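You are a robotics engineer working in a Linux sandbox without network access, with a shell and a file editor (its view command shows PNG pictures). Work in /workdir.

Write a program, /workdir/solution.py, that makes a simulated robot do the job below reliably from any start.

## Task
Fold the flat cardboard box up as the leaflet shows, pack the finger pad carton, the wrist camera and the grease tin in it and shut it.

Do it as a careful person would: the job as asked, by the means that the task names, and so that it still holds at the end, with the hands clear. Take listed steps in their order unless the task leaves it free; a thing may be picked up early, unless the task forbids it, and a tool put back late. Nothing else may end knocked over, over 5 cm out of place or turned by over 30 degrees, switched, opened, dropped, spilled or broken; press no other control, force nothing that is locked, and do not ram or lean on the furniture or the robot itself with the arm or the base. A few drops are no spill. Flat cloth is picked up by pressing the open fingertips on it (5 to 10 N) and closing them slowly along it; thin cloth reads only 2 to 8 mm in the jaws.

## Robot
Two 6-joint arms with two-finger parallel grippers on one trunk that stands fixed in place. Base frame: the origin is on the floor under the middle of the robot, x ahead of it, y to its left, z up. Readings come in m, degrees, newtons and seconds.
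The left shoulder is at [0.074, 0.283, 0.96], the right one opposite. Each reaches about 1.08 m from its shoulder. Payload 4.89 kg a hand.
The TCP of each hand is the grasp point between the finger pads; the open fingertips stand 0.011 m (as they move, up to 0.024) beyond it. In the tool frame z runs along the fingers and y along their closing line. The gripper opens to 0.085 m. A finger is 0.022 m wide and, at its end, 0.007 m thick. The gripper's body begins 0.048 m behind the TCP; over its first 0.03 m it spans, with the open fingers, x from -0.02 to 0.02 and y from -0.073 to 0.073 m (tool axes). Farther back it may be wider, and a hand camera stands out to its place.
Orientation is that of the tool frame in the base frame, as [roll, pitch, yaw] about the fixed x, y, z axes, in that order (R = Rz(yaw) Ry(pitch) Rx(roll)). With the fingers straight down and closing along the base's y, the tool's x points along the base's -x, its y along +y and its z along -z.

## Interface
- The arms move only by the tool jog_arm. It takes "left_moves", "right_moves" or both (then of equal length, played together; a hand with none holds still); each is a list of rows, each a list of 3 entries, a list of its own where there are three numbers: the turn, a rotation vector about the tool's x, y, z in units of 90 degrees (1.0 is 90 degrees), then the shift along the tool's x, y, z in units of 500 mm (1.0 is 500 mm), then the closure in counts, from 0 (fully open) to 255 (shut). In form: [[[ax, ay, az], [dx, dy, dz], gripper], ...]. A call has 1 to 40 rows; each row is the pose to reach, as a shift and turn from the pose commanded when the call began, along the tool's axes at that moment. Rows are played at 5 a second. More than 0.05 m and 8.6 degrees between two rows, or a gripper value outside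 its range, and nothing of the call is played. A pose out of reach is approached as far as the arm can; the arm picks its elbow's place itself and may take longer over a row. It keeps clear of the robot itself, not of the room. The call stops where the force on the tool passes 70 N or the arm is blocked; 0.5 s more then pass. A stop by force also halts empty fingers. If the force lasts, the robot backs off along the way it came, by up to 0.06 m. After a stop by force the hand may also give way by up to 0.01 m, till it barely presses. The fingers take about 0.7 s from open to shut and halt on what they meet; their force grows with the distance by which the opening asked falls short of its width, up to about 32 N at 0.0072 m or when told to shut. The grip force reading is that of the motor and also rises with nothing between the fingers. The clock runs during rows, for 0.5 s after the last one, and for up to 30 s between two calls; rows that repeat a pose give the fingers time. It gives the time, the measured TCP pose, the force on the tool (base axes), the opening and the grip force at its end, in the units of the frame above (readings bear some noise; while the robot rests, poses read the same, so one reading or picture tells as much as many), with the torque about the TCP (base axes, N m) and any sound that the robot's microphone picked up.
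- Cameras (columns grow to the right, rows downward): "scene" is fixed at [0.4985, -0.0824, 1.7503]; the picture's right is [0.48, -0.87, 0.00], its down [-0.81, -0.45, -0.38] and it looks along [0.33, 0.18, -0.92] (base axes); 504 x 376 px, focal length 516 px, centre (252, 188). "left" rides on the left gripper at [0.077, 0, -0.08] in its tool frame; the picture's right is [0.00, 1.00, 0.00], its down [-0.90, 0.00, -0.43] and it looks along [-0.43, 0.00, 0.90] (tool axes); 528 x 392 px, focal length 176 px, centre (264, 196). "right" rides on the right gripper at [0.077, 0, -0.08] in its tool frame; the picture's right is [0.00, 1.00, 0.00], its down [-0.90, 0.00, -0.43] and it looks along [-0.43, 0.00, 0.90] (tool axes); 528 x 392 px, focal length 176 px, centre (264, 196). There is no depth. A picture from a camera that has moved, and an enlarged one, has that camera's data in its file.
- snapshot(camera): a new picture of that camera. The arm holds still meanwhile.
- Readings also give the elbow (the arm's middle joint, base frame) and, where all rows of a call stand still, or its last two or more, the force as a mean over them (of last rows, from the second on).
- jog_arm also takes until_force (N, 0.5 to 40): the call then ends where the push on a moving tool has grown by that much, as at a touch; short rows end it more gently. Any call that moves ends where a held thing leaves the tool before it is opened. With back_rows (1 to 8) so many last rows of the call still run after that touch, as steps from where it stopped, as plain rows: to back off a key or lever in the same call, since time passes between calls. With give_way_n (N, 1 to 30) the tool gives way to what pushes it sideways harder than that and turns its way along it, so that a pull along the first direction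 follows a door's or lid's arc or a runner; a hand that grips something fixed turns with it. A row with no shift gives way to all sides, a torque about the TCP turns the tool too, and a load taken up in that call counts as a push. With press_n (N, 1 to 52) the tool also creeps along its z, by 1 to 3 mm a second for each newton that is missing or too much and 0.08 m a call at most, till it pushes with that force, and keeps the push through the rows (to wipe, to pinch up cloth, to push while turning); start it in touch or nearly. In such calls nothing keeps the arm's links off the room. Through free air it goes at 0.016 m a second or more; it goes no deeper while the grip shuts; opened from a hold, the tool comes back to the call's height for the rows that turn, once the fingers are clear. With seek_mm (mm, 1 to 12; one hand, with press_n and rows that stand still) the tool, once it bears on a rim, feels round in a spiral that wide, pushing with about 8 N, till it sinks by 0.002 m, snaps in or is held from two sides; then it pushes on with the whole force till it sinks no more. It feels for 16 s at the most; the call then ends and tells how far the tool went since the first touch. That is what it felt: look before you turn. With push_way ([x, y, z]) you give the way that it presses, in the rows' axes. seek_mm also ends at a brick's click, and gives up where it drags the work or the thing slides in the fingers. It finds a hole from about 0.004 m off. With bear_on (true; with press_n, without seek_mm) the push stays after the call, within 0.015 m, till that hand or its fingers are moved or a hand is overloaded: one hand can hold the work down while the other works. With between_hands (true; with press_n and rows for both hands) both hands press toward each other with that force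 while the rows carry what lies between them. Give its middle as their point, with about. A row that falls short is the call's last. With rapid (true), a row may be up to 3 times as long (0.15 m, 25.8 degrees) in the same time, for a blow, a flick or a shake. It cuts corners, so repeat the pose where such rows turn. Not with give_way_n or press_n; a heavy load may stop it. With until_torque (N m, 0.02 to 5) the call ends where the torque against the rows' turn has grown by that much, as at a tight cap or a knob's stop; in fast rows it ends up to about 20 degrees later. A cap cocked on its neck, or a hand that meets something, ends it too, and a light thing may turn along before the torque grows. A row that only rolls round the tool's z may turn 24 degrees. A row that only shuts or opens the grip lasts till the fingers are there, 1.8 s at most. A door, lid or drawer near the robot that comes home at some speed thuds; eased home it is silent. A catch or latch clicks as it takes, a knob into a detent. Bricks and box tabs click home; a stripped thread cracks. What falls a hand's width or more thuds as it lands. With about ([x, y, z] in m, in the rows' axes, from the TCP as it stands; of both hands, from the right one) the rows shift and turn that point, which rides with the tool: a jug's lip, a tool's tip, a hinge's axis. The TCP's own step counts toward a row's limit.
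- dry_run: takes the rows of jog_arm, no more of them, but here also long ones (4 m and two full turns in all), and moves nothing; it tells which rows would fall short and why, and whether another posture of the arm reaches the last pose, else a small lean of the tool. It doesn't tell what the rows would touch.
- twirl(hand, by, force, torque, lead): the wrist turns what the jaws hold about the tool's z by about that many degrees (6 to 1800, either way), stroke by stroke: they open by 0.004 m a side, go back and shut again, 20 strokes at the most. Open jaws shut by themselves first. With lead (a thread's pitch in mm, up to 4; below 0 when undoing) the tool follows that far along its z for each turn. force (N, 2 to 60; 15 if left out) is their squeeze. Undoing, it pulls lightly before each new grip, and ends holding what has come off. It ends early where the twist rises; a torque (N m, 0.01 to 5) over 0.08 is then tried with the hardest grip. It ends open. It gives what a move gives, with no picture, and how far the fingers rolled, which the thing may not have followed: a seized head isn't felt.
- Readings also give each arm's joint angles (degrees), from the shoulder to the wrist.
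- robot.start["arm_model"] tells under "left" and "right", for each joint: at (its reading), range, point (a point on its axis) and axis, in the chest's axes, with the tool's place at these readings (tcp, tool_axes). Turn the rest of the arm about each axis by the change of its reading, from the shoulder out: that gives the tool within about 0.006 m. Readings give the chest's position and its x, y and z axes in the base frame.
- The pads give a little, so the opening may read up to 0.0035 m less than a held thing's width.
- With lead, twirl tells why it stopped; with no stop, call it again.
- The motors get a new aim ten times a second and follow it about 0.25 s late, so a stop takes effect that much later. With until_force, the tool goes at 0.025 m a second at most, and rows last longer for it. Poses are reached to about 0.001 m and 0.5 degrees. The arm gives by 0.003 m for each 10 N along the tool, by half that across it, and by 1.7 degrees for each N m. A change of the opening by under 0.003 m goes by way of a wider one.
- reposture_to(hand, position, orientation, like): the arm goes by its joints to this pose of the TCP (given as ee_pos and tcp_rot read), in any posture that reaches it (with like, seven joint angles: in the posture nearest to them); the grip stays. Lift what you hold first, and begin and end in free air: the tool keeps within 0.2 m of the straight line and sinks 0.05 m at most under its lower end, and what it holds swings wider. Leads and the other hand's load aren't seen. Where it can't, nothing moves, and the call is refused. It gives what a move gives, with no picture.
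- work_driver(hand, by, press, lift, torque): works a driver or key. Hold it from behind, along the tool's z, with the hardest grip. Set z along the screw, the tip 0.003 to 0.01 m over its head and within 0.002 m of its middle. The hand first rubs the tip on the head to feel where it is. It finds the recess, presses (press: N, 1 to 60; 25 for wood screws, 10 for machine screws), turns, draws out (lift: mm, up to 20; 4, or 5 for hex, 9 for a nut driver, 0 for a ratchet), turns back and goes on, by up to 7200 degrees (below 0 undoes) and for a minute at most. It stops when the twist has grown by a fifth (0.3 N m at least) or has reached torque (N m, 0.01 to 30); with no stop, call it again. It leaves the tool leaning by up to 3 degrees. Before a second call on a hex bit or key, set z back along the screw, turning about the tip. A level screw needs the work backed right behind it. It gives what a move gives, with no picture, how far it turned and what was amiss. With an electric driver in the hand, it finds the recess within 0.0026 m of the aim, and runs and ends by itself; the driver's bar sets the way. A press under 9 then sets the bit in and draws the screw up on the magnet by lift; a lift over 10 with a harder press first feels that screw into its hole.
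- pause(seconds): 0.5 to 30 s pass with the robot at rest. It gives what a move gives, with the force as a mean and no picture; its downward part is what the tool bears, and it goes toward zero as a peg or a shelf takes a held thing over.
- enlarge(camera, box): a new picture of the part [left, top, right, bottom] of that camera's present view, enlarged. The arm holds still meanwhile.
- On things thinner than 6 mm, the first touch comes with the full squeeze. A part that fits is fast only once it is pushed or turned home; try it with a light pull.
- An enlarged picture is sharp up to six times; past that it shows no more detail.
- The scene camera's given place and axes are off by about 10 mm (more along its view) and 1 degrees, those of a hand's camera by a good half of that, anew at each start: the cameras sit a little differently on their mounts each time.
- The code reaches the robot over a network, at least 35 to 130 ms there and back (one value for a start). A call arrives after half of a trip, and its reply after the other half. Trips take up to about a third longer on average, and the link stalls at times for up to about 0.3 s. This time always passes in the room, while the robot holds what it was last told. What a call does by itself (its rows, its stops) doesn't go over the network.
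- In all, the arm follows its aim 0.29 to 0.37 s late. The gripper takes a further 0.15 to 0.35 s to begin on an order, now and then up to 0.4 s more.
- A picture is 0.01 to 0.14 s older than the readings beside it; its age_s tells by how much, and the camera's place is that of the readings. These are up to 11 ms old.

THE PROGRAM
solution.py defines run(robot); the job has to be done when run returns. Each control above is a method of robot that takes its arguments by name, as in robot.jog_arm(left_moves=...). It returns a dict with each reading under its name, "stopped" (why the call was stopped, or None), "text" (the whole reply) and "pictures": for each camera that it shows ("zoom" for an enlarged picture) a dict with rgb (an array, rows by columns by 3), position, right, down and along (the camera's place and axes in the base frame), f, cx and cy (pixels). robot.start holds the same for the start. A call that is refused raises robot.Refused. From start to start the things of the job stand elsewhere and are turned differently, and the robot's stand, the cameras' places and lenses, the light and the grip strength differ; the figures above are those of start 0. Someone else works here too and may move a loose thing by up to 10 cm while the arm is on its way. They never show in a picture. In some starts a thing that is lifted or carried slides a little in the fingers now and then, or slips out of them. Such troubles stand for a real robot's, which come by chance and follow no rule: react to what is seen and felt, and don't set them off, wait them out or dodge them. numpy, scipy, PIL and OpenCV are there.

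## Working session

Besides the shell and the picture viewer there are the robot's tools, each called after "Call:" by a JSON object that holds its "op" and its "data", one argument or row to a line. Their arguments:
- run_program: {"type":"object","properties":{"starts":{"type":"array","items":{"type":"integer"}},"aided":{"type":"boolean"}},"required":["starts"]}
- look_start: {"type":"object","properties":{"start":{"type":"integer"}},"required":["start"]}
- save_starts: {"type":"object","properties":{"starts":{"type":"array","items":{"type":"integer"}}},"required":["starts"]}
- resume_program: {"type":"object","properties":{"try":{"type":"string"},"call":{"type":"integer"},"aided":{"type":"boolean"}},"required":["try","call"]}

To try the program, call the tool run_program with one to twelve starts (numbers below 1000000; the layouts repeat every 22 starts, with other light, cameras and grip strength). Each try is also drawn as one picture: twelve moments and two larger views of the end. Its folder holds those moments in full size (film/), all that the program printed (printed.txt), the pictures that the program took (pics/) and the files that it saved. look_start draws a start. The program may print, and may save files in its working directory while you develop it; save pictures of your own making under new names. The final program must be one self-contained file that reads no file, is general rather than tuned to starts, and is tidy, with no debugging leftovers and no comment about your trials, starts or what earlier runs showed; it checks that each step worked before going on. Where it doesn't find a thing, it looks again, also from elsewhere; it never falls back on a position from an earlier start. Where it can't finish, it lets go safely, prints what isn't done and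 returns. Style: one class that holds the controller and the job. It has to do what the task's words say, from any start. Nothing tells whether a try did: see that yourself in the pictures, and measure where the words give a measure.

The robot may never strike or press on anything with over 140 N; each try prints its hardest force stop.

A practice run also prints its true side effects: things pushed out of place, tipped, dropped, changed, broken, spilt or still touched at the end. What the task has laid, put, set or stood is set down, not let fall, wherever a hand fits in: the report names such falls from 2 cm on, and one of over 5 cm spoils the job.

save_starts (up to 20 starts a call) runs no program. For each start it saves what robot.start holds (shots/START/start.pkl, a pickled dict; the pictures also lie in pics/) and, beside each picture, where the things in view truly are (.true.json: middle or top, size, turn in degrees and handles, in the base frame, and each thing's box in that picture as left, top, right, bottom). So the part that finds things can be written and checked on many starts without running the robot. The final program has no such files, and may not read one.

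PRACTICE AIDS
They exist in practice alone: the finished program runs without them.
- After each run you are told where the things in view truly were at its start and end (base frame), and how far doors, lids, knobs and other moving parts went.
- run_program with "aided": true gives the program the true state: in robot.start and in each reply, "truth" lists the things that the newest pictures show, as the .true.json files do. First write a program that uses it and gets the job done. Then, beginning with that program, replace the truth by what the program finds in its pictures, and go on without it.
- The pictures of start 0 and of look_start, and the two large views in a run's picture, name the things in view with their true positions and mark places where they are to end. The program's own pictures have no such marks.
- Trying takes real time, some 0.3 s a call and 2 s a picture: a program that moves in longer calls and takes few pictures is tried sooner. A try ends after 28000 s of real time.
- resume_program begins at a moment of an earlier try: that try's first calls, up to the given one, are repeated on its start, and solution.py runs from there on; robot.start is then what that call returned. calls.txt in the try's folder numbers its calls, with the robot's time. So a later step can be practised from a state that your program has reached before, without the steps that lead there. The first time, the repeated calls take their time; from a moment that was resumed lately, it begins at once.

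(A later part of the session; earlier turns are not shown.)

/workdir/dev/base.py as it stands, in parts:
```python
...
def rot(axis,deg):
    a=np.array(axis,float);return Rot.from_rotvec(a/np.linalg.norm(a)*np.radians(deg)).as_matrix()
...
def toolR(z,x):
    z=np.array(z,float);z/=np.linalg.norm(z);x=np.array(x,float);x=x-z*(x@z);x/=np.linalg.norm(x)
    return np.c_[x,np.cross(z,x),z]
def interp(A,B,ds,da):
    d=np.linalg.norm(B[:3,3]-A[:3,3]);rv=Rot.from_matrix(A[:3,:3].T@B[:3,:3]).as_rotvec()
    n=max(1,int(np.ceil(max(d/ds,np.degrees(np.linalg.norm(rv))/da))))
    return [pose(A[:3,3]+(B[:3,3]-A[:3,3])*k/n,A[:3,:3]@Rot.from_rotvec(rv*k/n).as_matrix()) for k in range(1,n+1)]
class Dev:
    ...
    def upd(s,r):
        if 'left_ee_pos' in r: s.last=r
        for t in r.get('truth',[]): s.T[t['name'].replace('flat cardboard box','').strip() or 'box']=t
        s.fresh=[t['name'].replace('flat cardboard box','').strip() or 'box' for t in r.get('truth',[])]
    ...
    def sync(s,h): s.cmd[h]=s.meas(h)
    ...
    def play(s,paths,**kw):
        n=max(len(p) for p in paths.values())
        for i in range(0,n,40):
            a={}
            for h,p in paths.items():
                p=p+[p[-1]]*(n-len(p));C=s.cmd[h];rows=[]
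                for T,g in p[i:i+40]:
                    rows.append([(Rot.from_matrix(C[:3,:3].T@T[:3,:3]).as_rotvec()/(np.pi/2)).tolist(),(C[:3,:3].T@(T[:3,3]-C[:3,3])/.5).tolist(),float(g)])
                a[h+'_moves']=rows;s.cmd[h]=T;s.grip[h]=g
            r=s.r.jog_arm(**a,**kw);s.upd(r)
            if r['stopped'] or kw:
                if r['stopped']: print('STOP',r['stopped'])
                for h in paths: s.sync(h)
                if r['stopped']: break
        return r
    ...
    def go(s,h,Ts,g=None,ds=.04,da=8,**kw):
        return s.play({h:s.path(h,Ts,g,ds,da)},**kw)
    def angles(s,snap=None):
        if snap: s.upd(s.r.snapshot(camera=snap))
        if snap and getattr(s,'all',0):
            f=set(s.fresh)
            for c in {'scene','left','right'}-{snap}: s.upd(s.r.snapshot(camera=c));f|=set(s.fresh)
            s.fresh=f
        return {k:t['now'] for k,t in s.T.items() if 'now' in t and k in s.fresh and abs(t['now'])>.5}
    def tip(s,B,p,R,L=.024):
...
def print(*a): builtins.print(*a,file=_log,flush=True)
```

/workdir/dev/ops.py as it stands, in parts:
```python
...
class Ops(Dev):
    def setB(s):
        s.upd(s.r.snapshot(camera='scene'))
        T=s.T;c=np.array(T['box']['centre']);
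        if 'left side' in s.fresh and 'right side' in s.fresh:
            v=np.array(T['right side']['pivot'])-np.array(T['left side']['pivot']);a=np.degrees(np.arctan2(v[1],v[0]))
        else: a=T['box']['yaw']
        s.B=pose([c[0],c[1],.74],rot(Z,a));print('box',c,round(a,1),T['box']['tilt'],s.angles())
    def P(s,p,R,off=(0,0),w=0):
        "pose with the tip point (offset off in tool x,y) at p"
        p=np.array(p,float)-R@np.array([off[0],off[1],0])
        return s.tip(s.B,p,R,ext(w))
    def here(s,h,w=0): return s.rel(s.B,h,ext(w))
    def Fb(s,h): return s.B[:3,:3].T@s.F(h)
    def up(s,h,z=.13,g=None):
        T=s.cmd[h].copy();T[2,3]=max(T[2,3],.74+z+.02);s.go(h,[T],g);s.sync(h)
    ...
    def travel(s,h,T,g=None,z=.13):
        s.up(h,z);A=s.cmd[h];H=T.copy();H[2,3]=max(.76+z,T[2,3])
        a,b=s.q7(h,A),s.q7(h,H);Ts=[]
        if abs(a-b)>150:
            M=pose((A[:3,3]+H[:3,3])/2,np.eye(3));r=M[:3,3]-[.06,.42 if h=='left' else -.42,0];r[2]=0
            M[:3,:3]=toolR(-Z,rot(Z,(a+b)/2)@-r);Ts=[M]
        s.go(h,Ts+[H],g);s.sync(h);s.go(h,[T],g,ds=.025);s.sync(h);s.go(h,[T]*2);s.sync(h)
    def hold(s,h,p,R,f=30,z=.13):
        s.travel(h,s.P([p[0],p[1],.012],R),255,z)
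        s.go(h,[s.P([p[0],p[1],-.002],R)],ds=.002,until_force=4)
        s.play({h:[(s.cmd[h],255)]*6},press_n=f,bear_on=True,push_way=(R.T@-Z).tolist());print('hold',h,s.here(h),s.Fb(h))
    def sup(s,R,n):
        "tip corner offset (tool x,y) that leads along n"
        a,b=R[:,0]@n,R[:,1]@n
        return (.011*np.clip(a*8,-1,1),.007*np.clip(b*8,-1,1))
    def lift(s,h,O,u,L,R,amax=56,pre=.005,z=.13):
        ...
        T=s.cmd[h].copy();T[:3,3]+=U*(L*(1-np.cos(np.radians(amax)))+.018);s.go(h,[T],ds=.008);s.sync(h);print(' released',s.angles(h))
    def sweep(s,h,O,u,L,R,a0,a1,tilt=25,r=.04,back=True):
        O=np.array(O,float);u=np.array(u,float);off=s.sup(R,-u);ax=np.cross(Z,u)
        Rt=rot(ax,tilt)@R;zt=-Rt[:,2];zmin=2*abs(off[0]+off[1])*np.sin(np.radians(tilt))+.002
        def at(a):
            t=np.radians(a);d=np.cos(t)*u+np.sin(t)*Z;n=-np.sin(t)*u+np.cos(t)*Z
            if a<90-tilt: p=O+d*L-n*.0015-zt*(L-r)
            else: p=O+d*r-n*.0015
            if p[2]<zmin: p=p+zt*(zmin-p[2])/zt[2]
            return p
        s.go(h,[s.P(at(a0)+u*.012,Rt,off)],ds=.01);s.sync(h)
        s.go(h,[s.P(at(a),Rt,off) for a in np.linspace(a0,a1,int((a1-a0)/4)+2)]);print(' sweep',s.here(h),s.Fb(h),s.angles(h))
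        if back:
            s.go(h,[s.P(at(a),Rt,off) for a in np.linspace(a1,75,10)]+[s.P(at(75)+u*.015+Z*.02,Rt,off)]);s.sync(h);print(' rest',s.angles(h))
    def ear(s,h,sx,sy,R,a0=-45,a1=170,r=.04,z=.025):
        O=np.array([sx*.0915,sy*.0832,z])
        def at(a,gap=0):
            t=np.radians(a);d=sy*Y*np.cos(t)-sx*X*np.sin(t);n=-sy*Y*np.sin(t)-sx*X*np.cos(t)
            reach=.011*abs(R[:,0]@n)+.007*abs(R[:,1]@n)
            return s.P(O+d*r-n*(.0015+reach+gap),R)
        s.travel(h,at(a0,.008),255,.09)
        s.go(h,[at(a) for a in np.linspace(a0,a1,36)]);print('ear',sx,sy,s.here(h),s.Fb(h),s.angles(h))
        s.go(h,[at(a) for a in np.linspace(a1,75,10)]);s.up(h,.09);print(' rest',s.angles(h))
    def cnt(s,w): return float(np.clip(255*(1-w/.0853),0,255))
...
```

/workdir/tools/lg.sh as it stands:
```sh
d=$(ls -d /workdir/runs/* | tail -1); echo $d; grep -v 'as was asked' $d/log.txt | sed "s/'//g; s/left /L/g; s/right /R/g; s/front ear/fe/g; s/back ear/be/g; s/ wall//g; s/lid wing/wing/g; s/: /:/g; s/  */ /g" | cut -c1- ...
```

```bash
cd /workdir && sh tools/lg.sh
```

```text
/workdir/runs/018_start17
box [0.661 0.044 0.741] 49.9 0 {Rbe:82.6, Lbe:81.5, inner:28.6, Rside:78.4, Lside:77.8, top:4.2, Lfe:85.6, Rfe:84.0}
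raise 25 [-0.0303 -0.1729 0.0385] [ 1.1032 -0.3779 -0.1 ] {Rbe:82.6, Lbe:81.5, inner:42.8, Rside:78.4, Lside:77.7, top:9.9, Lfe:85.6, front:12.1, Rfe:84.0}
raise 50 [-0.0304 -0.1508 0.0682] [-0.3616 -1.7434 -0.9 ] {Rbe:82.6, Lbe:81.5, inner:48.2, Rside:78.4, Lside:77.7, top:11.7, Lfe:85.6, front:28.0, Rfe:84.0}
raise 80 [-0.0305 -0.1107 0.0854] [-0.7799 -2.4883 1.1 ] {Rbe:82.6, Lbe:81.5, inner:51.1, Rside:78.3, Lside:77.7, top:12.6, Lfe:85.6, front:52.4, Rfe:84.0}
raise 103 [-0.0311 -0.0764 0.085 ] [-1.1229 -0.6849 1.6 ] {Rbe:82.6, Lbe:81.5, inner:52.9, Rside:78.0, Lside:77.7, top:13.2, Lfe:85.6, front:73.8, Rfe:85.3}
over [-0.0309 -0.0748 0.0891] [ 1.2726 -0.8892 0.6 ] {Rbe:82.6, Lbe:81.5, inner:45.0, Rside:77.8, Lside:77.6, top:10.9, Lfe:86.4, front:78.1}
over 70 [-0.0312 -0.0781 0.07 ] [ 0.6805 -0.3419 3.7 ] {Rbe:82.5, Lbe:81.5, inner:63.1, Rside:77.6, Lside:77.4, top:15.6, Lfe:88.6, front:86.3}
over 95 [-0.0309 -0.0685 0.0592] [-1.9695 1.8712 8.3 ] {Rbe:82.5, Lbe:81.5, inner:82.4, Rside:78.1, Lside:78.1, top:11.2, Lfe:89.5, front:88.5}
over 115 [-0.0307 -0.0678 0.0496] [-4.5965 6.85 16.3 ] {Rbe:82.5, Lbe:81.5, inner:96.5, Rside:79.9, Lside:79.9, top:10.1, Lfe:89.5, front:89.4}
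STOP stopped in row 1 (Rhand):the held thing Lthe tool; the commanded pose is now the measured one
over 130 [-0.0308 -0.0684 0.0493] [-2.3387 -0.7941 3.7 ] {Rbe:82.5, Lbe:81.5, inner:96.1, Rside:80.3, Lside:80.3, top:11.4, Lfe:89.6, front:89.4}
pinch 0.036 0.0394 15.6 [-9.6026 2.2382 33.7 ] {Rbe:82.5, Lbe:81.5, inner:107.6, Rside:82.4, Lside:82.4, top:17.5, Lfe:89.5, front:89.4} []
pinch 0.028 0.0294 8.6 [-9.276 1.0748 33.7 ] {Rbe:82.5, Lbe:81.5, inner:109.8, Rside:83.9, Lside:83.9, top:25.9, Lfe:90.9, front:90.3} []
pinch 0.02 0.0257 23.5 [-6.5124 6.0198 26.1 ] {Rbe:82.5, Lbe:81.5, inner:113.7, Rside:85.4, Lside:85.4, top:36.1, Lfe:89.5, front:89.3} []
pinch 0.014 0.0167 14.6 [-1.7849 3.2038 12.8 ] {Rbe:82.5, Lbe:81.5, inner:119.2, Rside:87.0, Lside:87.0, top:49.3, Lfe:89.6, front:90.0} []
pinch 0.008 0.0099 7.3 [ 0.5396 -0.3299 6.5 ] {Rbe:82.5, Lbe:81.5, inner:120.6, Rside:87.6, Lside:87.6, top:57.5, Lfe:90.0, front:90.5} []
pinch 0 0.0089 41.1 [-1.9564 -0.4719 7.8 ] {Rbe:82.5, Lbe:81.5, inner:120.3, Rside:87.8, Lside:87.8, top:59.1, Lfe:90.0, front:90.5} []
open {Rbe:82.5, Lbe:81.5, inner:112.3, Rside:87.6, Lside:87.6, top:49.4, Lfe:89.5, front:89.3}
box [0.662 0.043 0.741] 50.0 0 {Rbe:82.5, Lbe:81.5, inner:70.2, Lside:77.8, top:31.2, Lfe:85.7, front:51.8}
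251 335.7 s snapshot
```

```bash
cd /workdir && tail -32 runs/018_start17/calls.txt | cut -c1-160; ls runs/018_start17/pics/*.png | tail -14
```

```text
220 312.7 s snapshot
221 312.8 s snapshot
222 314.1 s jog_arm
223 314.2 s snapshot
224 314.3 s snapshot
225 314.4 s snapshot
226 315.8 s jog_arm
227 315.9 s snapshot
228 316.0 s snapshot
229 316.1 s snapshot
230 318.0 s jog_arm
231 318.1 s snapshot
232 318.2 s snapshot
233 318.3 s snapshot
234 320.3 s jog_arm
235 320.4 s snapshot
236 320.4 s snapshot
237 320.5 s snapshot
238 322.3 s jog_arm
239 322.4 s snapshot
240 322.5 s snapshot
241 322.6 s snapshot
242 323.7 s jog_arm
243 324.6 s jog_arm
244 327.8 s jog_arm
245 328.7 s jog_arm
246 329.8 s jog_arm
247 331.3 s jog_arm
248 333.6 s jog_arm
249 334.5 s jog_arm
250 335.6 s jog_arm
251 335.7 s snapshot
runs/018_start17/pics/260_scene.png
runs/018_start17/pics/262_right.png
runs/018_start17/pics/263_left.png
runs/018_start17/pics/264_scene.png
runs/018_start17/pics/266_right.png
runs/018_start17/pics/267_left.png
runs/018_start17/pics/268_scene.png
runs/018_start17/pics/270_right.png
runs/018_start17/pics/271_left.png
runs/018_start17/pics/272_scene.png
runs/018_start17/pics/274_right.png
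runs/018_start17/pics/275_left.png
runs/018_start17/pics/276_scene.png
runs/018_start17/pics/286_scene.png
```

View /workdir/runs/018_start17/film.png

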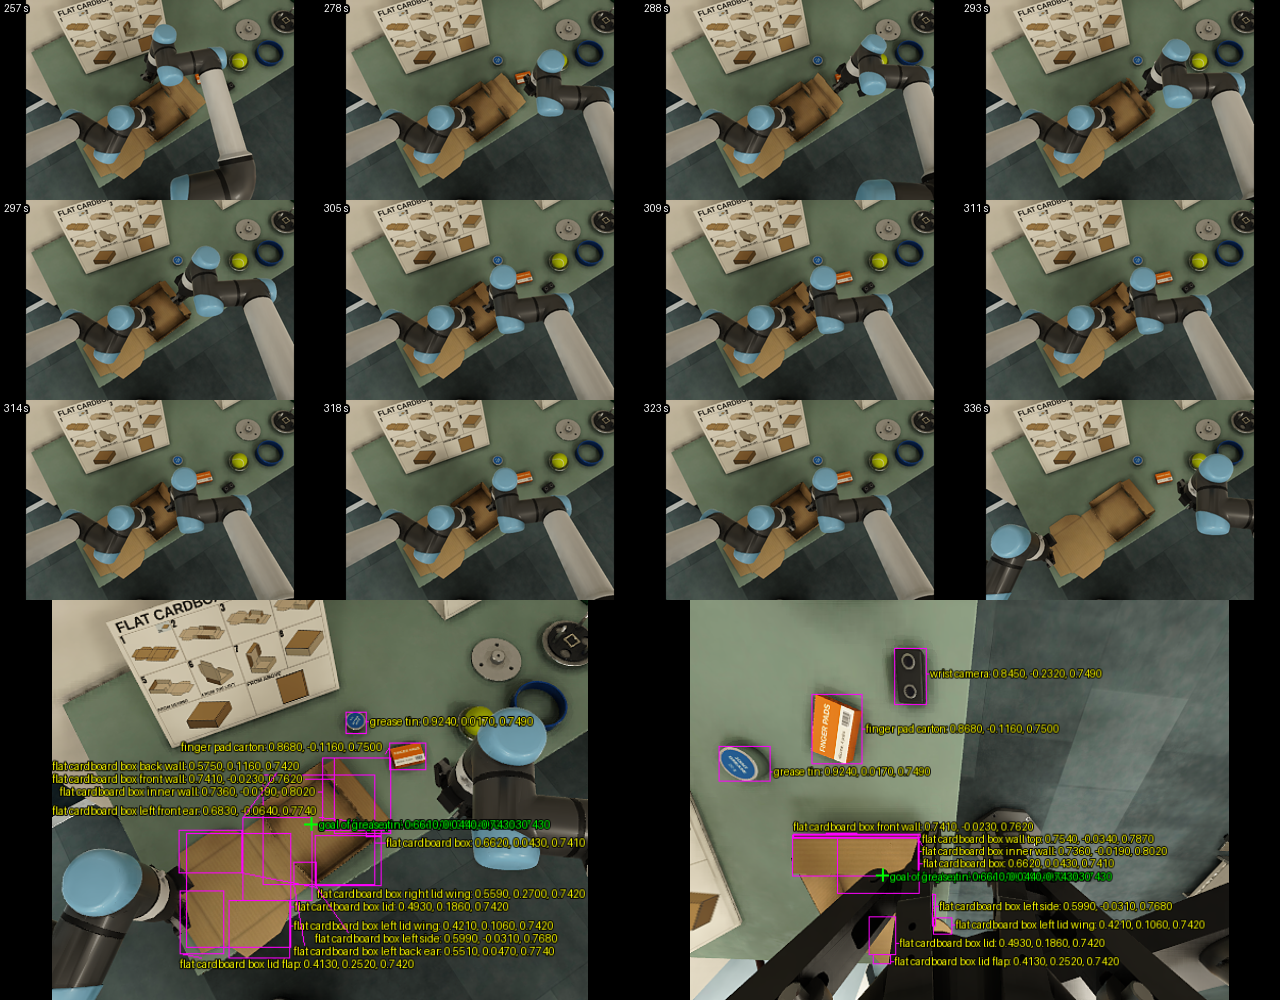

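```bash
cd /workdir && cat > dev/e9.py <<'E'
def run(robot):
    d=Ops(robot);d.grip={'left':255,'right':255};d.setB();s=d;h='right'
    RY=toolR(-Z,Y);Ry=toolR(-Z,-Y);RX=toolR(-Z,X);Rx=toolR(-Z,-X)
    d.all=1
    print(robot.start['text'])
    for k in range(6):
        T=d.cmd[h].copy();T[2,3]-=.0025
        r=d.go(h,[T],255);print(k,d.here(h,.009),d.Fb(h),d.last['right_opening'],d.angles(h),r['text'][-200:] if 'click' in r['text'] else '')
    r=d.go(h,[d.cmd[h]],d.cnt(.03));print(d.angles(h),r['text']);d.up(h,.1)
    d.travel('right',d.P([-.15,-.2,.15],Ry))
    d.travel('left',d.P([.0,.3,.15],RY))
    d.setB()
E
cat dev/base.py dev/ops.py dev/e9.py > solution.py
```

```text
(no output)
```

Call:
{"op": "resume_program", "data": {
  "try": "018_start17",
  "call": 238,
  "aided": true
}}

```text
start 17: the program ran to its end; ended at 346 s after 39 calls; force stops 0; side effects: none; picture: runs/019_start17/film.png
truly, at the start (base frame, m): flat cardboard box middle [0.655, 0.044, 0.741], turned 50.0 degrees; finger pad carton middle [0.868, -0.116, 0.75], turned -63.0 degrees; flat cardboard box inside top [0.654, 0.045, 0.743], turned 50.0 degrees; wrist camera middle [0.845, -0.232, 0.749], turned -42.0 degrees; grease tin middle [0.924, 0.017, 0.749], turned 163.0 degrees; flat cardboard box right back ear middle [0.645, 0.207, 0.741], turned to 0.0 degrees (shut 90.0, open 0.0); flat cardboard box right lid wing middle [0.552, 0.271, 0.741], turned to 0.0 degrees (shut 90.0, open 0.0); flat cardboard box right side middle [0.731, 0.135, 0.741], turned to 0.0 degrees (shut 90.0, open 0.0); box leaflet middle [0.965, 0.3, 0.873], turned -55.0 degrees; flat cardboard box back wall middle [0.568, 0.117, 0.741], turned to -0.0 degrees (shut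 90.0, open 0.0); flat cardboard box left front ear middle [0.665, -0.118, 0.741], turned to -0.0 degrees (shut 90.0, open 0.0); flat cardboard box lid middle [0.485, 0.187, 0.741], turned to 0.0 degrees (shut 90.0, open 0.0); flat cardboard box left side middle [0.579, -0.046, 0.741], turned to -0.0 degrees (shut 90.0, open 0.0); flat cardboard box lid flap middle [0.406, 0.253, 0.741], turned to 0.0 degrees (shut 90.0, open 0.0); flat cardboard box left back ear middle [0.493, 0.026, 0.741], turned to 0.0 degrees (shut 90.0, open 0.0); flat cardboard box right front ear middle [0.817, 0.062, 0.741], turned to -0.0 degrees (shut 90.0, open 0.0)
truly, at the end (base frame, m): flat cardboard box middle [0.662, 0.043, 0.741], turned 50.0 degrees; finger pad carton middle [0.868, -0.116, 0.75], turned -63.0 degrees; flat cardboard box inside top [0.661, 0.045, 0.743], turned 50.0 degrees; wrist camera middle [0.845, -0.232, 0.749], turned -42.0 degrees; grease tin middle [0.924, 0.017, 0.749], turned 163.0 degrees; flat cardboard box lid flap middle [0.413, 0.252, 0.742], turned to 0.0 degrees (shut 90.0, open 0.0); flat cardboard box lid middle [0.492, 0.186, 0.742], turned to -0.2 degrees (shut 90.0, open 0.0); flat cardboard box left front ear middle [0.683, -0.064, 0.774], turned to 85.7 degrees (shut 90.0, open 0.0); flat cardboard box wall top middle [0.753, -0.033, 0.787], turned to 33.7 degrees (shut 90.0, open 0.0); flat cardboard box inner wall middle [0.735, -0.018, 0.8], turned to 71.3 degrees (shut 90.0, open 0.0); flat cardboard box right lid wing middle [0.559, 0.27, 0.742], turned to -0.0 degrees (shut 90.0, open 0.0); flat cardboard box left lid wing middle [0.421, 0.106, 0.742], turned to -0.0 degrees (shut 90.0, open 0.0); flat cardboard box front wall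 middle [0.741, -0.023, 0.763], turned to 52.0 degrees (shut 90.0, open 0.0); flat cardboard box left side middle [0.599, -0.031, 0.768], turned to 77.8 degrees (shut 90.0, open 0.0); flat cardboard box back wall middle [0.575, 0.116, 0.742], turned to 0.2 degrees (shut 90.0, open 0.0); flat cardboard box left back ear middle [0.551, 0.047, 0.774], turned to 81.5 degrees (shut 90.0, open 0.0)
truly, parts that move: flat cardboard box right back ear turns from 90 (shut) to 0 (open) degrees: 0 at the start, 0 to 82.6 on the way, 82.5 at the end; flat cardboard box right lid wing turns from 90 (shut) to 0 (open) degrees: 0 at the start, 0 to 0 on the way, -0 at the end; flat cardboard box right side turns from 90 (shut) to 0 (open) degrees: 0 at the start, 0 to 87.9 on the way, 78.4 at the end; flat cardboard box back wall turns from 90 (shut) to 0 (open) degrees: -0 at the start, -0 to 0.3 on the way, 0.2 at the end; flat cardboard box left front ear turns from 90 (shut) to 0 (open) degrees: -0 at the start, -0 to 90.9 on the way, 85.7 at the end; flat cardboard box lid turns from 90 (shut) to 0 (open) degrees: 0 at the start, -0.4 to 0 on the way, -0.2 at the end; flat cardboard box left side turns from 90 (shut) to 0 (open) degrees: -0 at the start, -0 to 87.9 on the way, 77.8 at the end; flat cardboard box lid flap turns from 90 (shut) to 0 (open) degrees: 0 at the start, 0 to 0 on the way, 0 at the end
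```

```bash
cd /workdir && sh tools/lg.sh
```

```text
/workdir/runs/019_start17
box [0.662 0.043 0.741] 49.9 0 {wall top:49.4, inner:112.3, front:89.3, Lfe:89.5, Rbe:82.5, Lbe:81.5, Rfe:89.5, Rside:87.6, Lside:87.6}
time:322.3
left_ee_pos:[0.6252, 0.0748, 0.7684]
left_tcp_rot:[179.9, 20.4, 139.9]
left_ft_force:[-2.7, 1.8, 30.2]
left_mean force:[-2.8, 1.74, 30.14]
left_still pressing with:30
left_ft_torque:[0.1, 0.13, 0.0]
left_opening:0.0003
left_grip_force:30.8
left_joint angles:[16.8, 38.0, 0.0, 110.0, 166.8, 82.2, -22.0]
left_elbow:[0.3087, 0.3382, 1.2924]
right_ee_pos:[0.7066, -0.0329, 0.7838]
right_tcp_rot:[-179.8, 0.1, -130.1]
right_ft_force:[-1.7, 1.5, 1.8]
right_mean force:[-1.45, 0.71, 1.81]
right_ft_torque:[0.04, 0.06, -0.02]
right_opening:0.0298
right_grip_force:1.0
right_joint angles:[20.7, 48.1, 0.0, 75.9, 124.1, 90.2, -29.2]
right_elbow:[0.3498, -0.303, 1.246]
Rjoints allow a turn about the tools z of:[200.0, -140.0]
chest position:[-0.0007, -0.0001, 0.9602]
chest axes:[[1.0, 0.0, 0.0008], [0.0, 1.0, 0.0], [-0.0008, 0.0, 1.0]]
0 [-0.0296 -0.0833 0.0143] [ 0.2261 -1.5096 1.2 ] 0.0089 {wall top:57.4, inner:122.0, front:90.5, Lfe:90.0, Rbe:82.5, Lbe:81.5, Rside:87.7, Lside:87.7} 
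1 [-0.0296 -0.0833 0.0143] [-0.3375 -1.4615 6.5 ] 0.0089 {wall top:58.2, inner:121.2, front:90.5, Lfe:90.0, Rbe:82.5, Lbe:81.5, Rside:87.7, Lside:87.7} 
2 [-0.0296 -0.0834 0.0142] [-1.8351 -1.5467 9.6 ] 0.0089 {wall top:59.1, inner:120.4, front:90.5, Lfe:89.9, Rbe:82.5, Lbe:81.5, Rside:87.8, Lside:87.8} 
3 [-0.0295 -0.0833 0.0141] [-5.3011 -2.2447 15.6 ] 0.0089 {wall top:59.6, inner:119.9, front:90.5, Lfe:90.0, Rbe:82.5, Lbe:81.5, Rside:87.8, Lside:87.8} 
4 [-0.0295 -0.0833 0.014 ] [-7.3142 -1.7182 18.5 ] 0.0089 {wall top:60.0, inner:119.5, front:90.5, Lfe:90.0, Rbe:82.5, Lbe:81.5, Rside:87.9, Lside:87.9} 
5 [-0.0294 -0.0834 0.0139] [-6.4622 1.6155 27.2 ] 0.0089 {wall top:60.2, inner:119.3, front:90.5, Lfe:89.9, Rbe:82.5, Lbe:81.5, Rside:87.9, Lside:87.9} 
{wall top:51.7, inner:111.8, front:89.4, Lfe:89.5, Rbe:82.5, Lbe:81.5, Rside:87.5, Lside:87.6} time:332.9
left_ee_pos:[0.6254, 0.0748, 0.7685]
left_tcp_rot:[179.8, 20.4, 139.8]
left_ft_force:[-2.0, 1.9, 30.9]
left_mean force:[-2.49, 1.79, 29.87]
left_still pressing with:30
left_ft_torque:[0.1, 0.09, 0.02]
left_opening:0.0003
left_grip_force:31.3
left_joint angles:[16.8, 38.0, 0.0, 110.0, 166.8, 82.2, -22.0]
left_elbow:[0.3076, 0.3387, 1.2973]
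right_ee_pos:[0.7058, -0.0328, 0.7778]
right_tcp_rot:[-179.9, 0.1, -130.1]
right_ft_force:[-0.7, 1.7, -1.5]
right_mean force:[-0.73, 0.73, 0.74]
right_ft_torque:[0.04, 0.04, 0.02]
right_opening:0.0304
right_grip_force:1.6
right_joint angles:[20.7, 48.5, 0.0, 76.1, 124.7, 90.1, -29.2]
right_elbow:[0.3552, -0.2999, 1.241]
Rjoints allow a turn about the tools z of:[200.0, -140.0]
chest position:[-0.0006, 0.0001, 0.9601]
chest axes:[[1.0, 0.0, 0.0007], [0.0, 1.0, 0.0], [-0.0007, 0.0, 1.0]]
box [0.662 0.043 0.741] 50.0 0 {wall top:33.7, inner:71.3, front:52.0, Lfe:85.7, Rbe:82.5, Lbe:81.5, Lside:77.8}
277 346.4 s snapshot
```

```bash
cd /workdir && cat > dev/e9.py <<'E'
def snd(r): return [l for l in r['text'].split('\n') if not l.startswith(('left','right','chest','time'))]
def run(robot):
    d=Ops(robot);d.grip={'left':255,'right':d.cnt(.03)};d.setB();s=d;h='right'
    RY=toolR(-Z,Y);Ry=toolR(-Z,-Y);RX=toolR(-Z,X);Rx=toolR(-Z,-X)
    d.all=1
    R=rot(Y,-12)@Rx
    T=d.P([-.05,-.0833,.02],R,(0,0),.011)
    d.go(h,[T],ds=.01)
    d.go(h,[T]*3,d.cnt(.0095));print(d.last['right_opening'],d.last['right_grip_force'],d.angles(h))
    L=rot(Y,12)@rot(X,-15)@RY
    d.up('left',.07)
    d.go('left',[d.P([.045,-.081,.075],L)],ds=.02);d.sync('left')
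    d.go('left',[d.P([.045,-.081,.05],L)],ds=.002,until_force=5);print(d.here('left'))
    for f in (20,35,50):
        r=d.play({'left':[(d.cmd['left'],255)]*8},press_n=f,bear_on=True,push_way=(L.T@-Z).tolist());print(f,d.here('left'),d.Fb('left'),d.Fb(h),d.angles(h),snd(r))
    r=d.go(h,[T]*3,255);print(d.last['right_opening'],d.angles(h),snd(r))
    r=d.go(h,[d.cmd[h]],d.cnt(.03));print(d.angles(h),snd(r));d.up('left',.1);d.up(h,.1)
    d.travel('right',d.P([-.15,-.2,.15],Ry))
    d.travel('left',d.P([.0,.3,.15],RY))
    d.setB()
E
cat dev/base.py dev/ops.py dev/e9.py > solution.py
```

```text
(no output)
```

Call:
{"op": "resume_program", "data": {
  "try": "018_start17",
  "call": 238,
  "aided": true
}}

```text
start 17: the program ran to its end; ended at 360 s after 40 calls; force stops 0; side effects: none; picture: runs/020_start17/film.png
truly, at the start (base frame, m): flat cardboard box middle [0.655, 0.044, 0.741], turned 50.0 degrees; finger pad carton middle [0.868, -0.116, 0.75], turned -63.0 degrees; flat cardboard box inside top [0.654, 0.045, 0.743], turned 50.0 degrees; wrist camera middle [0.845, -0.232, 0.749], turned -42.0 degrees; grease tin middle [0.924, 0.017, 0.749], turned 163.0 degrees; flat cardboard box right back ear middle [0.645, 0.207, 0.741], turned to 0.0 degrees (shut 90.0, open 0.0); flat cardboard box right lid wing middle [0.552, 0.271, 0.741], turned to 0.0 degrees (shut 90.0, open 0.0); flat cardboard box right side middle [0.731, 0.135, 0.741], turned to 0.0 degrees (shut 90.0, open 0.0); box leaflet middle [0.965, 0.3, 0.873], turned -55.0 degrees; flat cardboard box back wall middle [0.568, 0.117, 0.741], turned to -0.0 degrees (shut 90.0, open 0.0); flat cardboard box left front ear middle [0.665, -0.118, 0.741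], turned to -0.0 degrees (shut 90.0, open 0.0); flat cardboard box lid middle [0.485, 0.187, 0.741], turned to 0.0 degrees (shut 90.0, open 0.0); flat cardboard box left side middle [0.579, -0.046, 0.741], turned to -0.0 degrees (shut 90.0, open 0.0); flat cardboard box lid flap middle [0.406, 0.253, 0.741], turned to 0.0 degrees (shut 90.0, open 0.0); flat cardboard box left back ear middle [0.493, 0.026, 0.741], turned to 0.0 degrees (shut 90.0, open 0.0); flat cardboard box right front ear middle [0.817, 0.062, 0.741], turned to -0.0 degrees (shut 90.0, open 0.0)
truly, at the end (base frame, m): flat cardboard box middle [0.665, 0.044, 0.742], turned 49.0 degrees; finger pad carton middle [0.868, -0.116, 0.75], turned -63.0 degrees; flat cardboard box inside top [0.664, 0.045, 0.743], turned 49.0 degrees; wrist camera middle [0.845, -0.232, 0.749], turned -42.0 degrees; grease tin middle [0.924, 0.017, 0.749], turned 163.0 degrees; flat cardboard box lid flap middle [0.42, 0.257, 0.742], turned to 0.0 degrees (shut 90.0, open 0.0); flat cardboard box lid middle [0.498, 0.19, 0.742], turned to 0.1 degrees (shut 90.0, open 0.0); flat cardboard box left lid wing middle [0.425, 0.111, 0.742], turned to -0.0 degrees (shut 90.0, open 0.0); flat cardboard box right lid wing middle [0.566, 0.273, 0.742], turned to -0.0 degrees (shut 90.0, open 0.0); flat cardboard box wall top middle [0.728, -0.01, 0.794], turned to 95.0 degrees (shut 90.0, open 0.0); flat cardboard box front wall middle [0.73, -0.013, 0.768], turned to 89.5 degrees (shut 90.0, open 0.0); flat cardboard box inner wall middle [0.725, -0.008, 0.768], turned to 85.5 degrees (shut 90.0, open 0.0); flat cardboard box left side middle [0.605, -0.025, 0.768], turned to 89.8 degrees (shut 90.0, open 0.0); flat cardboard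 box back wall middle [0.579, 0.119, 0.742], turned to -0.1 degrees (shut 90.0, open 0.0); flat cardboard box left back ear middle [0.558, 0.055, 0.768], turned to 81.5 degrees (shut 90.0, open 0.0); flat cardboard box right back ear middle [0.64, 0.149, 0.768], turned to 82.5 degrees (shut 90.0, open 0.0)
truly, parts that move: flat cardboard box right back ear turns from 90 (shut) to 0 (open) degrees: 0 at the start, 0 to 82.5 on the way, 82.5 at the end; flat cardboard box right lid wing turns from 90 (shut) to 0 (open) degrees: 0 at the start, 0 to 0 on the way, -0 at the end; flat cardboard box right side turns from 90 (shut) to 0 (open) degrees: 0 at the start, 0 to 89.8 on the way, 89.8 at the end; flat cardboard box back wall turns from 90 (shut) to 0 (open) degrees: -0 at the start, -2.1 to 0.3 on the way, -0.1 at the end; flat cardboard box left front ear turns from 90 (shut) to 0 (open) degrees: -0 at the start, -0 to 90 on the way, 89.6 at the end; flat cardboard box lid turns from 90 (shut) to 0 (open) degrees: 0 at the start, -0.9 to 0.1 on the way, 0.1 at the end; flat cardboard box left side turns from 90 (shut) to 0 (open) degrees: -0 at the start, -0 to 89.8 on the way, 89.8 at the end; flat cardboard box lid flap turns from 90 (shut) to 0 (open) degrees: 0 at the start, 0 to 0 on the way, 0 at the end
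```

```bash
cd /workdir && sh tools/lg.sh
```

```text
/workdir/runs/020_start17
box [0.662 0.043 0.741] 49.9 0 {wall top:49.4, inner:112.3, front:89.3, Lfe:89.5, Rbe:82.5, Lbe:81.5, Rside:87.6, Lside:87.6}
0.0111 5.8 {wall top:55.7, inner:121.0, front:90.5, Lfe:90.0, Rbe:82.5, Lbe:81.5, Rside:87.7, Lside:87.7}
[ 0.0445 -0.0819 0.0597]
20 [ 0.0446 -0.0827 0.0583] [-1.5063 1.4768 18.4 ] [ 1.0716 -1.5817 0.5 ] {wall top:63.2, inner:115.4, front:90.2, Lfe:89.8, Rbe:82.5, Lbe:81.5, Rside:88.0, Lside:88.0, Rfe:89.8} []
STOP stopped in row 7 (Rhand):the held thing Lthe tool; the commanded pose is now the measured one
35 [ 0.0451 -0.0825 0.0564] [-0.6816 2.8258 4.5 ] [-0.1933 0.2294 1.6 ] {wall top:87.7, inner:92.7, front:89.6, Lfe:89.6, back:-0.8, Rbe:82.5, Lbe:81.5, Rside:89.1, Lside:89.1, Rfe:89.6} [heard:click, click, stopped in row 7 (Rhand):the held thing Lthe tool; t
50 [ 0.0452 -0.0845 0.0549] [-5.5676 8.7779 50. ] [ 3.1983 -4.105 -0.1 ] {wall top:95.0, inner:85.5, front:89.6, Lfe:89.6, back:-1.9, Rbe:82.5, Lbe:81.5, Rside:89.8, Lside:89.8, lid:-0.9, Rfe:89.6} []
0.0098 {wall top:95.0, inner:85.5, front:89.6, Lfe:89.6, back:-1.2, Rbe:82.5, Lbe:81.5, Rside:89.8, Lside:89.8, lid:-0.7, Rfe:89.6} []
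{wall top:95.0, inner:85.4, front:89.5, back:-2.1, Rbe:82.5, Lbe:81.5, Rside:89.8, Lside:89.8, lid:-0.9, Rfe:89.6} []
box [0.665 0.044 0.742] 49.0 0 {wall top:95.0, inner:85.5, front:89.5, Rbe:82.5, Lbe:81.5, Lside:89.8}
278 360.1 s snapshot
```

```bash
cd /workdir
python - <<'E'
s=open('dev/ops.py').read()
a=s.index("    def sweep(");b=s.index("    def ear(")
s=s[:a]+'''    def sweep(s,h,O,u,L,R,a0,a1,tilt=25,r=.04,back=True):
        O=np.array(O,float);u=np.array(u,float);off=s.sup(R,-u);ax=np.cross(Z,u)
        def at(a,du=0,dz=0):
            tl=np.interp(a,[110,160],[tilt,5]);Rt=rot(ax,tl)@R;zt=-Rt[:,2];zmin=2*abs(off[0]+off[1])*np.sin(np.radians(tl))+.002
            t=np.radians(a);d=np.cos(t)*u+np.sin(t)*Z;n=-np.sin(t)*u+np.cos(t)*Z
            if a<90-tilt: p=O+d*L-n*.0015-zt*(L-r)
            else: p=O+d*r-n*.0015
            if p[2]<zmin: p=p+zt*(zmin-p[2])/zt[2]
            return s.P(p+u*du+Z*dz,Rt,off)
        s.go(h,[at(a0,.012)],ds=.01);s.sync(h)
        s.go(h,[at(a) for a in np.linspace(a0,a1,int((a1-a0)/4)+2)]);print(' sweep',s.here(h),s.Fb(h),s.angles(h))
        if back:
            s.go(h,[at(a) for a in np.linspace(a1,min(75,a1/2),12)]+[at(min(75,a1/2),.015,.02)]);s.sync(h);print(' rest',s.angles(h))
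'''+s[b:]
s+='''def snd(r): return [l for l in r['text'].split('\\n') if l.startswith('heard')]
RY=toolR(-Z,Y);Ry=toolR(-Z,-Y);RX=toolR(-Z,X);Rx=toolR(-Z,-X)
'''
s=s.replace("    def setB(s):\n        s.upd(s.r.snapshot(camera='scene'))","    def setB(s):\n        s.angles('scene')")
open('dev/ops.py','w').write(s)
s=open('dev/base.py').read()
s=s.replace("and abs(t['now'])>.5}","and abs(t['now'])>.5 and (not hasattr(s,'show') or any(w in k for w in s.show))}")
open('dev/base.py','w').write(s)
E
cat > dev/e10.py <<'E'
def run(robot):
    d=Ops(robot);d.grip={'left':255,'right':d.cnt(.03)};d.all=1;d.show=('lid','back wall');d.setB();s=d
    d.hold('right',[.03,.2],rot(X,20)@Ry,40)
    d.lift('left',[-.087,.24,.0015],-X,.045,Rx)
    d.sweep('left',[-.087,.24,.0015],-X,.045,Rx,24,172,r=.035)
    d.travel('left',d.P([0,.35,.15],RY));d.up('right')
    d.setB()
    d.hold('right',[-.03,.2],rot(X,20)@Ry,40)
    d.lift('left',[.087,.24,.0015],X,.045,RX)
    d.sweep('left',[.087,.24,.0015],X,.045,RX,24,172,r=.035)
    d.travel('left',d.P([0,.35,.15],RY));d.up('right')
    d.setB()
    d.hold('right',[0,.22],rot(X,20)@Ry,40)
    d.lift('left',[0.03,.3025,.0015],Y,.0445,RY)
    d.sweep('left',[0.03,.3025,.0015],Y,.0445,RY,24,90,r=.035)
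    d.travel('left',d.P([0,.35,.15],RY));d.up('right')
    d.setB()
E
cat dev/base.py dev/ops.py dev/e10.py > solution.py
```

```text
(no output)
```

Call:
{"op": "resume_program", "data": {
  "try": "020_start17",
  "call": 278,
  "aided": true
}}

```text
start 17: the program ran to its end; ended at 501 s after 114 calls; force stops 0; side effects: none; picture: runs/021_start17/film.png
truly, at the start (base frame, m): flat cardboard box middle [0.655, 0.044, 0.741], turned 50.0 degrees; finger pad carton middle [0.868, -0.116, 0.75], turned -63.0 degrees; flat cardboard box inside top [0.654, 0.045, 0.743], turned 50.0 degrees; wrist camera middle [0.845, -0.232, 0.749], turned -42.0 degrees; grease tin middle [0.924, 0.017, 0.749], turned 163.0 degrees; flat cardboard box right back ear middle [0.645, 0.207, 0.741], turned to 0.0 degrees (shut 90.0, open 0.0); flat cardboard box right lid wing middle [0.552, 0.271, 0.741], turned to 0.0 degrees (shut 90.0, open 0.0); flat cardboard box right side middle [0.731, 0.135, 0.741], turned to 0.0 degrees (shut 90.0, open 0.0); box leaflet middle [0.965, 0.3, 0.873], turned -55.0 degrees; flat cardboard box back wall middle [0.568, 0.117, 0.741], turned to -0.0 degrees (shut 90.0, open 0.0); flat cardboard box left front ear middle [0.665, -0.118, 0.741], turned to -0.0 degrees (shut 90.0, open 0.0); flat cardboard box lid middle [0.485, 0.187, 0.741], turned to 0.0 degrees (shut 90.0, open 0.0); flat cardboard box left side middle [0.579, -0.046, 0.741], turned to -0.0 degrees (shut 90.0, open 0.0); flat cardboard box lid flap middle [0.406, 0.253, 0.741], turned to 0.0 degrees (shut 90.0, open 0.0); flat cardboard box left back ear middle [0.493, 0.026, 0.741], turned to 0.0 degrees (shut 90.0, open 0.0); flat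 cardboard box right front ear middle [0.817, 0.062, 0.741], turned to -0.0 degrees (shut 90.0, open 0.0)
truly, at the end (base frame, m): flat cardboard box middle [0.668, 0.045, 0.742], turned 49.0 degrees; finger pad carton middle [0.868, -0.116, 0.75], turned -63.0 degrees; wrist camera middle [0.845, -0.232, 0.749], turned -42.0 degrees; grease tin middle [0.924, 0.017, 0.749], turned 163.0 degrees; flat cardboard box lid middle [0.502, 0.191, 0.741], turned to 0.1 degrees (shut 90.0, open 0.0); flat cardboard box left lid wing middle [0.442, 0.127, 0.762], turned to 88.6 degrees (shut 90.0, open 0.0); flat cardboard box right lid wing middle [0.557, 0.259, 0.762], turned to 89.4 degrees (shut 90.0, open 0.0); flat cardboard box lid flap middle [0.426, 0.258, 0.75], turned to 22.9 degrees (shut 90.0, open 0.0); flat cardboard box back wall middle [0.583, 0.119, 0.742], turned to -0.1 degrees (shut 90.0, open 0.0); flat cardboard box right side middle [0.729, 0.114, 0.768], turned to 89.6 degrees (shut 90.0, open 0.0); flat cardboard box wall top middle [0.731, -0.01, 0.794], turned to 93.0 degrees (shut 90.0, open 0.0); flat cardboard box inner wall middle [0.728, -0.008, 0.768], turned to 86.2 degrees (shut 90.0, open 0.0)
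truly, parts that move: flat cardboard box right back ear turns from 90 (shut) to 0 (open) degrees: 0 at the start, 0 to 82.5 on the way, 82.4 at the end; flat cardboard box right lid wing turns from 90 (shut) to 0 (open) degrees: 0 at the start, 0 to 169.2 on the way, 89.4 at the end; flat cardboard box right side turns from 90 (shut) to 0 (open) degrees: 0 at the start, 0 to 89.8 on the way, 89.6 at the end; flat cardboard box back wall turns from 90 (shut) to 0 (open) degrees: -0 at the start, -2.1 to 0.3 on the way, -0.1 at the end; flat cardboard box left front ear turns from 90 (shut) to 0 (open) degrees: -0 at the start, -0 to 90 on the way, 89.6 at the end; flat cardboard box lid turns from 90 (shut) to 0 (open) degrees: 0 at the start, -0.9 to 0.2 on the way, 0.1 at the end; flat cardboard box left side turns from 90 (shut) to 0 (open) degrees: -0 at the start, -0 to 89.8 on the way, 89.6 at the end; flat cardboard box lid flap turns from 90 (shut) to 0 (open) degrees: 0 at the start, 0 to 52 on the way, 22.9 at the end
```

```bash
cd /workdir && sh tools/lg.sh
```

```text
/workdir/runs/021_start17
box [0.665 0.044 0.742] 49.0 0 {}
hold R[0.0296 0.2 0.0058] [-13.1853 4.0409 40.8 ]
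table -0.0012097870353327683 [-0.2624 0.3019 0.1 ]
 edge [-0.1407 0.2405 -0.0013] [-6.7751 -0.5895 0. ]
 lifted [-0.1239 0.2408 0.0332] [-10.0066 0.8415 4.4 ] {Lwing:50.6}
 released {Lwing:22.0}
 sweep [-0.063 0.2393 0.0082] [0.9974 0.072 4.1 ] {Lwing:168.2}
 rest {Lwing:88.6}
box [0.666 0.045 0.742] 48.5 0 {Lwing:88.6}
hold R[-0.0303 0.1996 0.0059] [-12.4622 3.5359 38.9 ]
table -9.457912439267413e-06 [0.0875 1.4115 1.2 ]
 edge [0.1425 0.2396 0.0004] [10.2728 0.0005 0.1 ]
 lifted [0.1239 0.2391 0.0357] [9.1999 2.1216 5.6 ] {Lwing:88.6, Rwing:55.6}
 released {Lwing:88.6, Rwing:24.9}
 sweep [0.0635 0.2391 0.0081] [ 0.662 -0.7495 3.1 ] {Lwing:88.6, Rwing:169.2}
 rest {Lwing:88.6, Rwing:89.4}
box [0.667 0.045 0.742] 49.0 0 {Lwing:88.6, Rwing:89.4}
hold R[0.0004 0.2201 0.0057] [-12.9464 2.3918 39. ]
table -0.00011004302025109658 [-1.2402 0.5118 2.5 ]
 edge [0.0296 0.3576 0.0004] [ 1.2795 15.2922 5.2 ]
 lifted [0.0304 0.3401 0.0357] [ 0.7152 15.3316 12.9 ] {lid flap:52.0, Lwing:88.6, Rwing:89.4}
 released {lid flap:22.9, Lwing:88.6, Rwing:89.4}
 sweep [0.0298 0.3614 0.009 ] [-0.4134 0.1706 0.2 ] {lid flap:22.9, Lwing:88.6, Rwing:89.4}
 rest {lid flap:22.9, Lwing:88.6, Rwing:89.4}
box [0.668 0.045 0.742] 49.0 0 {lid flap:22.9, Lwing:88.6, Rwing:89.4}
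392 500.7 s snapshot
```

```bash
cd /workdir && tail -8 runs/021_start17/log.txt | cut -c1-300; tail -26 runs/021_start17/calls.txt
```

```text
STOP stopped in row 6 (left hand): the force on the tool changed by as much as was asked; the commanded pose now lies on the row's line, as far along as the tool got
table -0.00011004302025109658 [-1.2402  0.5118  2.5   ]
 edge [0.0296 0.3576 0.0004] [ 1.2795 15.2922  5.2   ]
 lifted [0.0304 0.3401 0.0357] [ 0.7152 15.3316 12.9   ] {'lid flap': 52.0, 'left lid wing': 88.6, 'right lid wing': 89.4}
 released {'lid flap': 22.9, 'left lid wing': 88.6, 'right lid wing': 89.4}
 sweep [0.0298 0.3614 0.009 ] [-0.4134  0.1706  0.2   ] {'lid flap': 22.9, 'left lid wing': 88.6, 'right lid wing': 89.4}
 rest {'lid flap': 22.9, 'left lid wing': 88.6, 'right lid wing': 89.4}
box [0.668 0.045 0.742] 49.0 0 {'lid flap': 22.9, 'left lid wing': 88.6, 'right lid wing': 89.4}
367 481.0 s jog_arm
368 487.5 s jog_arm
369 487.6 s snapshot
370 487.7 s snapshot
371 487.8 s snapshot
372 489.6 s jog_arm
373 489.6 s snapshot
374 489.7 s snapshot
375 489.8 s snapshot
376 491.4 s jog_arm
377 492.3 s jog_arm
378 492.4 s snapshot
379 492.5 s snapshot
380 492.6 s snapshot
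381 493.9 s jog_arm
382 494.0 s snapshot
383 494.1 s snapshot
384 494.2 s snapshot
385 495.6 s jog_arm
386 496.9 s jog_arm
387 497.8 s jog_arm
388 498.9 s jog_arm
389 500.4 s jog_arm
390 500.5 s snapshot
391 500.6 s snapshot
392 500.7 s snapshot
```

View /workdir/runs/021_start17/film.png

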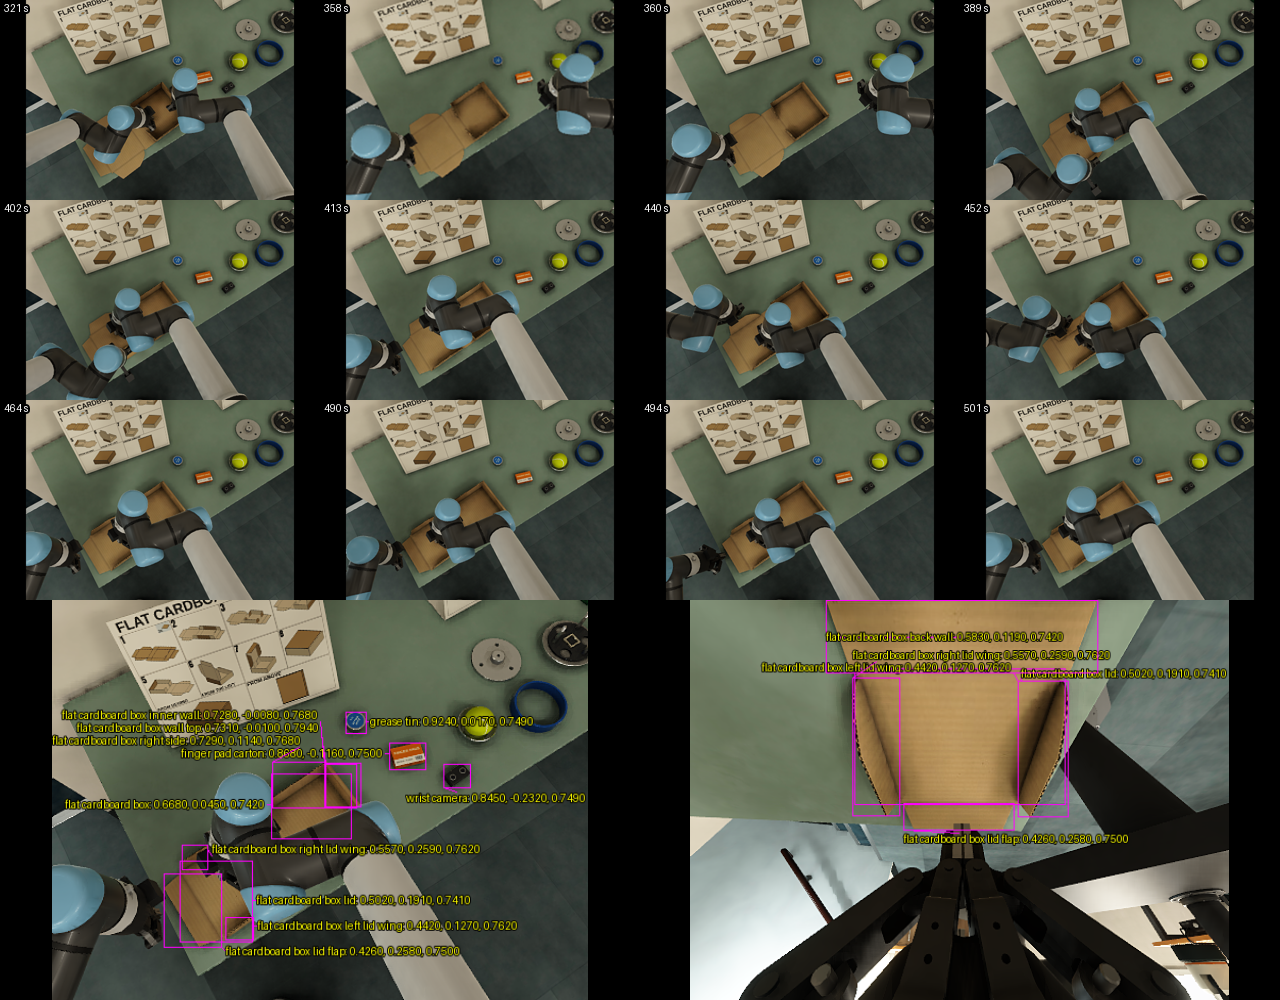

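```bash
cd /workdir && python - <<'E'
s=open('dev/base.py').read()
s=s.replace("            if r['stopped'] or kw:","""            odd=[l for l in r['text'].split('\\n') if not l.startswith(('left_','right_','chest','time','stopped')) and 'allow a turn' not in l]
            if odd: print('TXT',odd)
            if r['stopped'] or kw:""")
open('dev/base.py','w').write(s)
s=open('dev/ops.py').read()
s=s.replace("tl=np.interp(a,[110,160],[tilt,5])","tl=np.interp(a,[110,160],[tilt,min(5,tilt)])")
s=s.replace("if a<90-tilt: p=O+d*L-n*.0015-zt*(L-r)","if a<90-tilt: p=O+d*L-n*.0015-zt*np.interp(a,[45,90-tilt],[.015,L-r])")
open('dev/ops.py','w').write(s)
E
cat > dev/e11.py <<'E'
def run(robot):
    d=Ops(robot);d.grip={'left':255,'right':255};d.all=1;d.show=('lid','back wall');d.setB();s=d
    d.hold('right',[0,.22],rot(X,20)@Ry,40)
    d.travel('left',d.P([.03,.37,.03],RY))
    d.sweep('left',[0.03,.3025,.0015],Y,.0445,RY,22,116,tilt=0,r=.035)
    d.up('left');d.up('right');d.setB()
    d.hold('right',[0,-.03],rot(X,20)@Ry,30)
    O=np.array([0,.0865,.0015]);h='left'
    def at(e,pre):
        c=rot(X,e)@np.array([0,.216+.009-pre,.03])
        return d.P(O+c,RY,(-.011,0))
    d.travel(h,at(0,-.025))
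    d.go(h,[at(0,.006)],ds=.005);print('pre',d.here(h),d.Fb(h),d.angles(h))
    for lo,hi in((0,15),(15,35),(35,60),(60,85),(85,100)):
        d.go(h,[at(e,.006+.012*e/90) for e in np.linspace(lo,hi,10)]);print(hi,d.here(h),d.Fb(h),d.angles(h))
    d.go(h,[at(e,.018-.05*(100-e)/50) for e in np.linspace(100,45,20)]);print(d.angles(h))
    d.up('right');d.setB()
E
cat dev/base.py dev/ops.py dev/e11.py > solution.py
```

```text
(no output)
```

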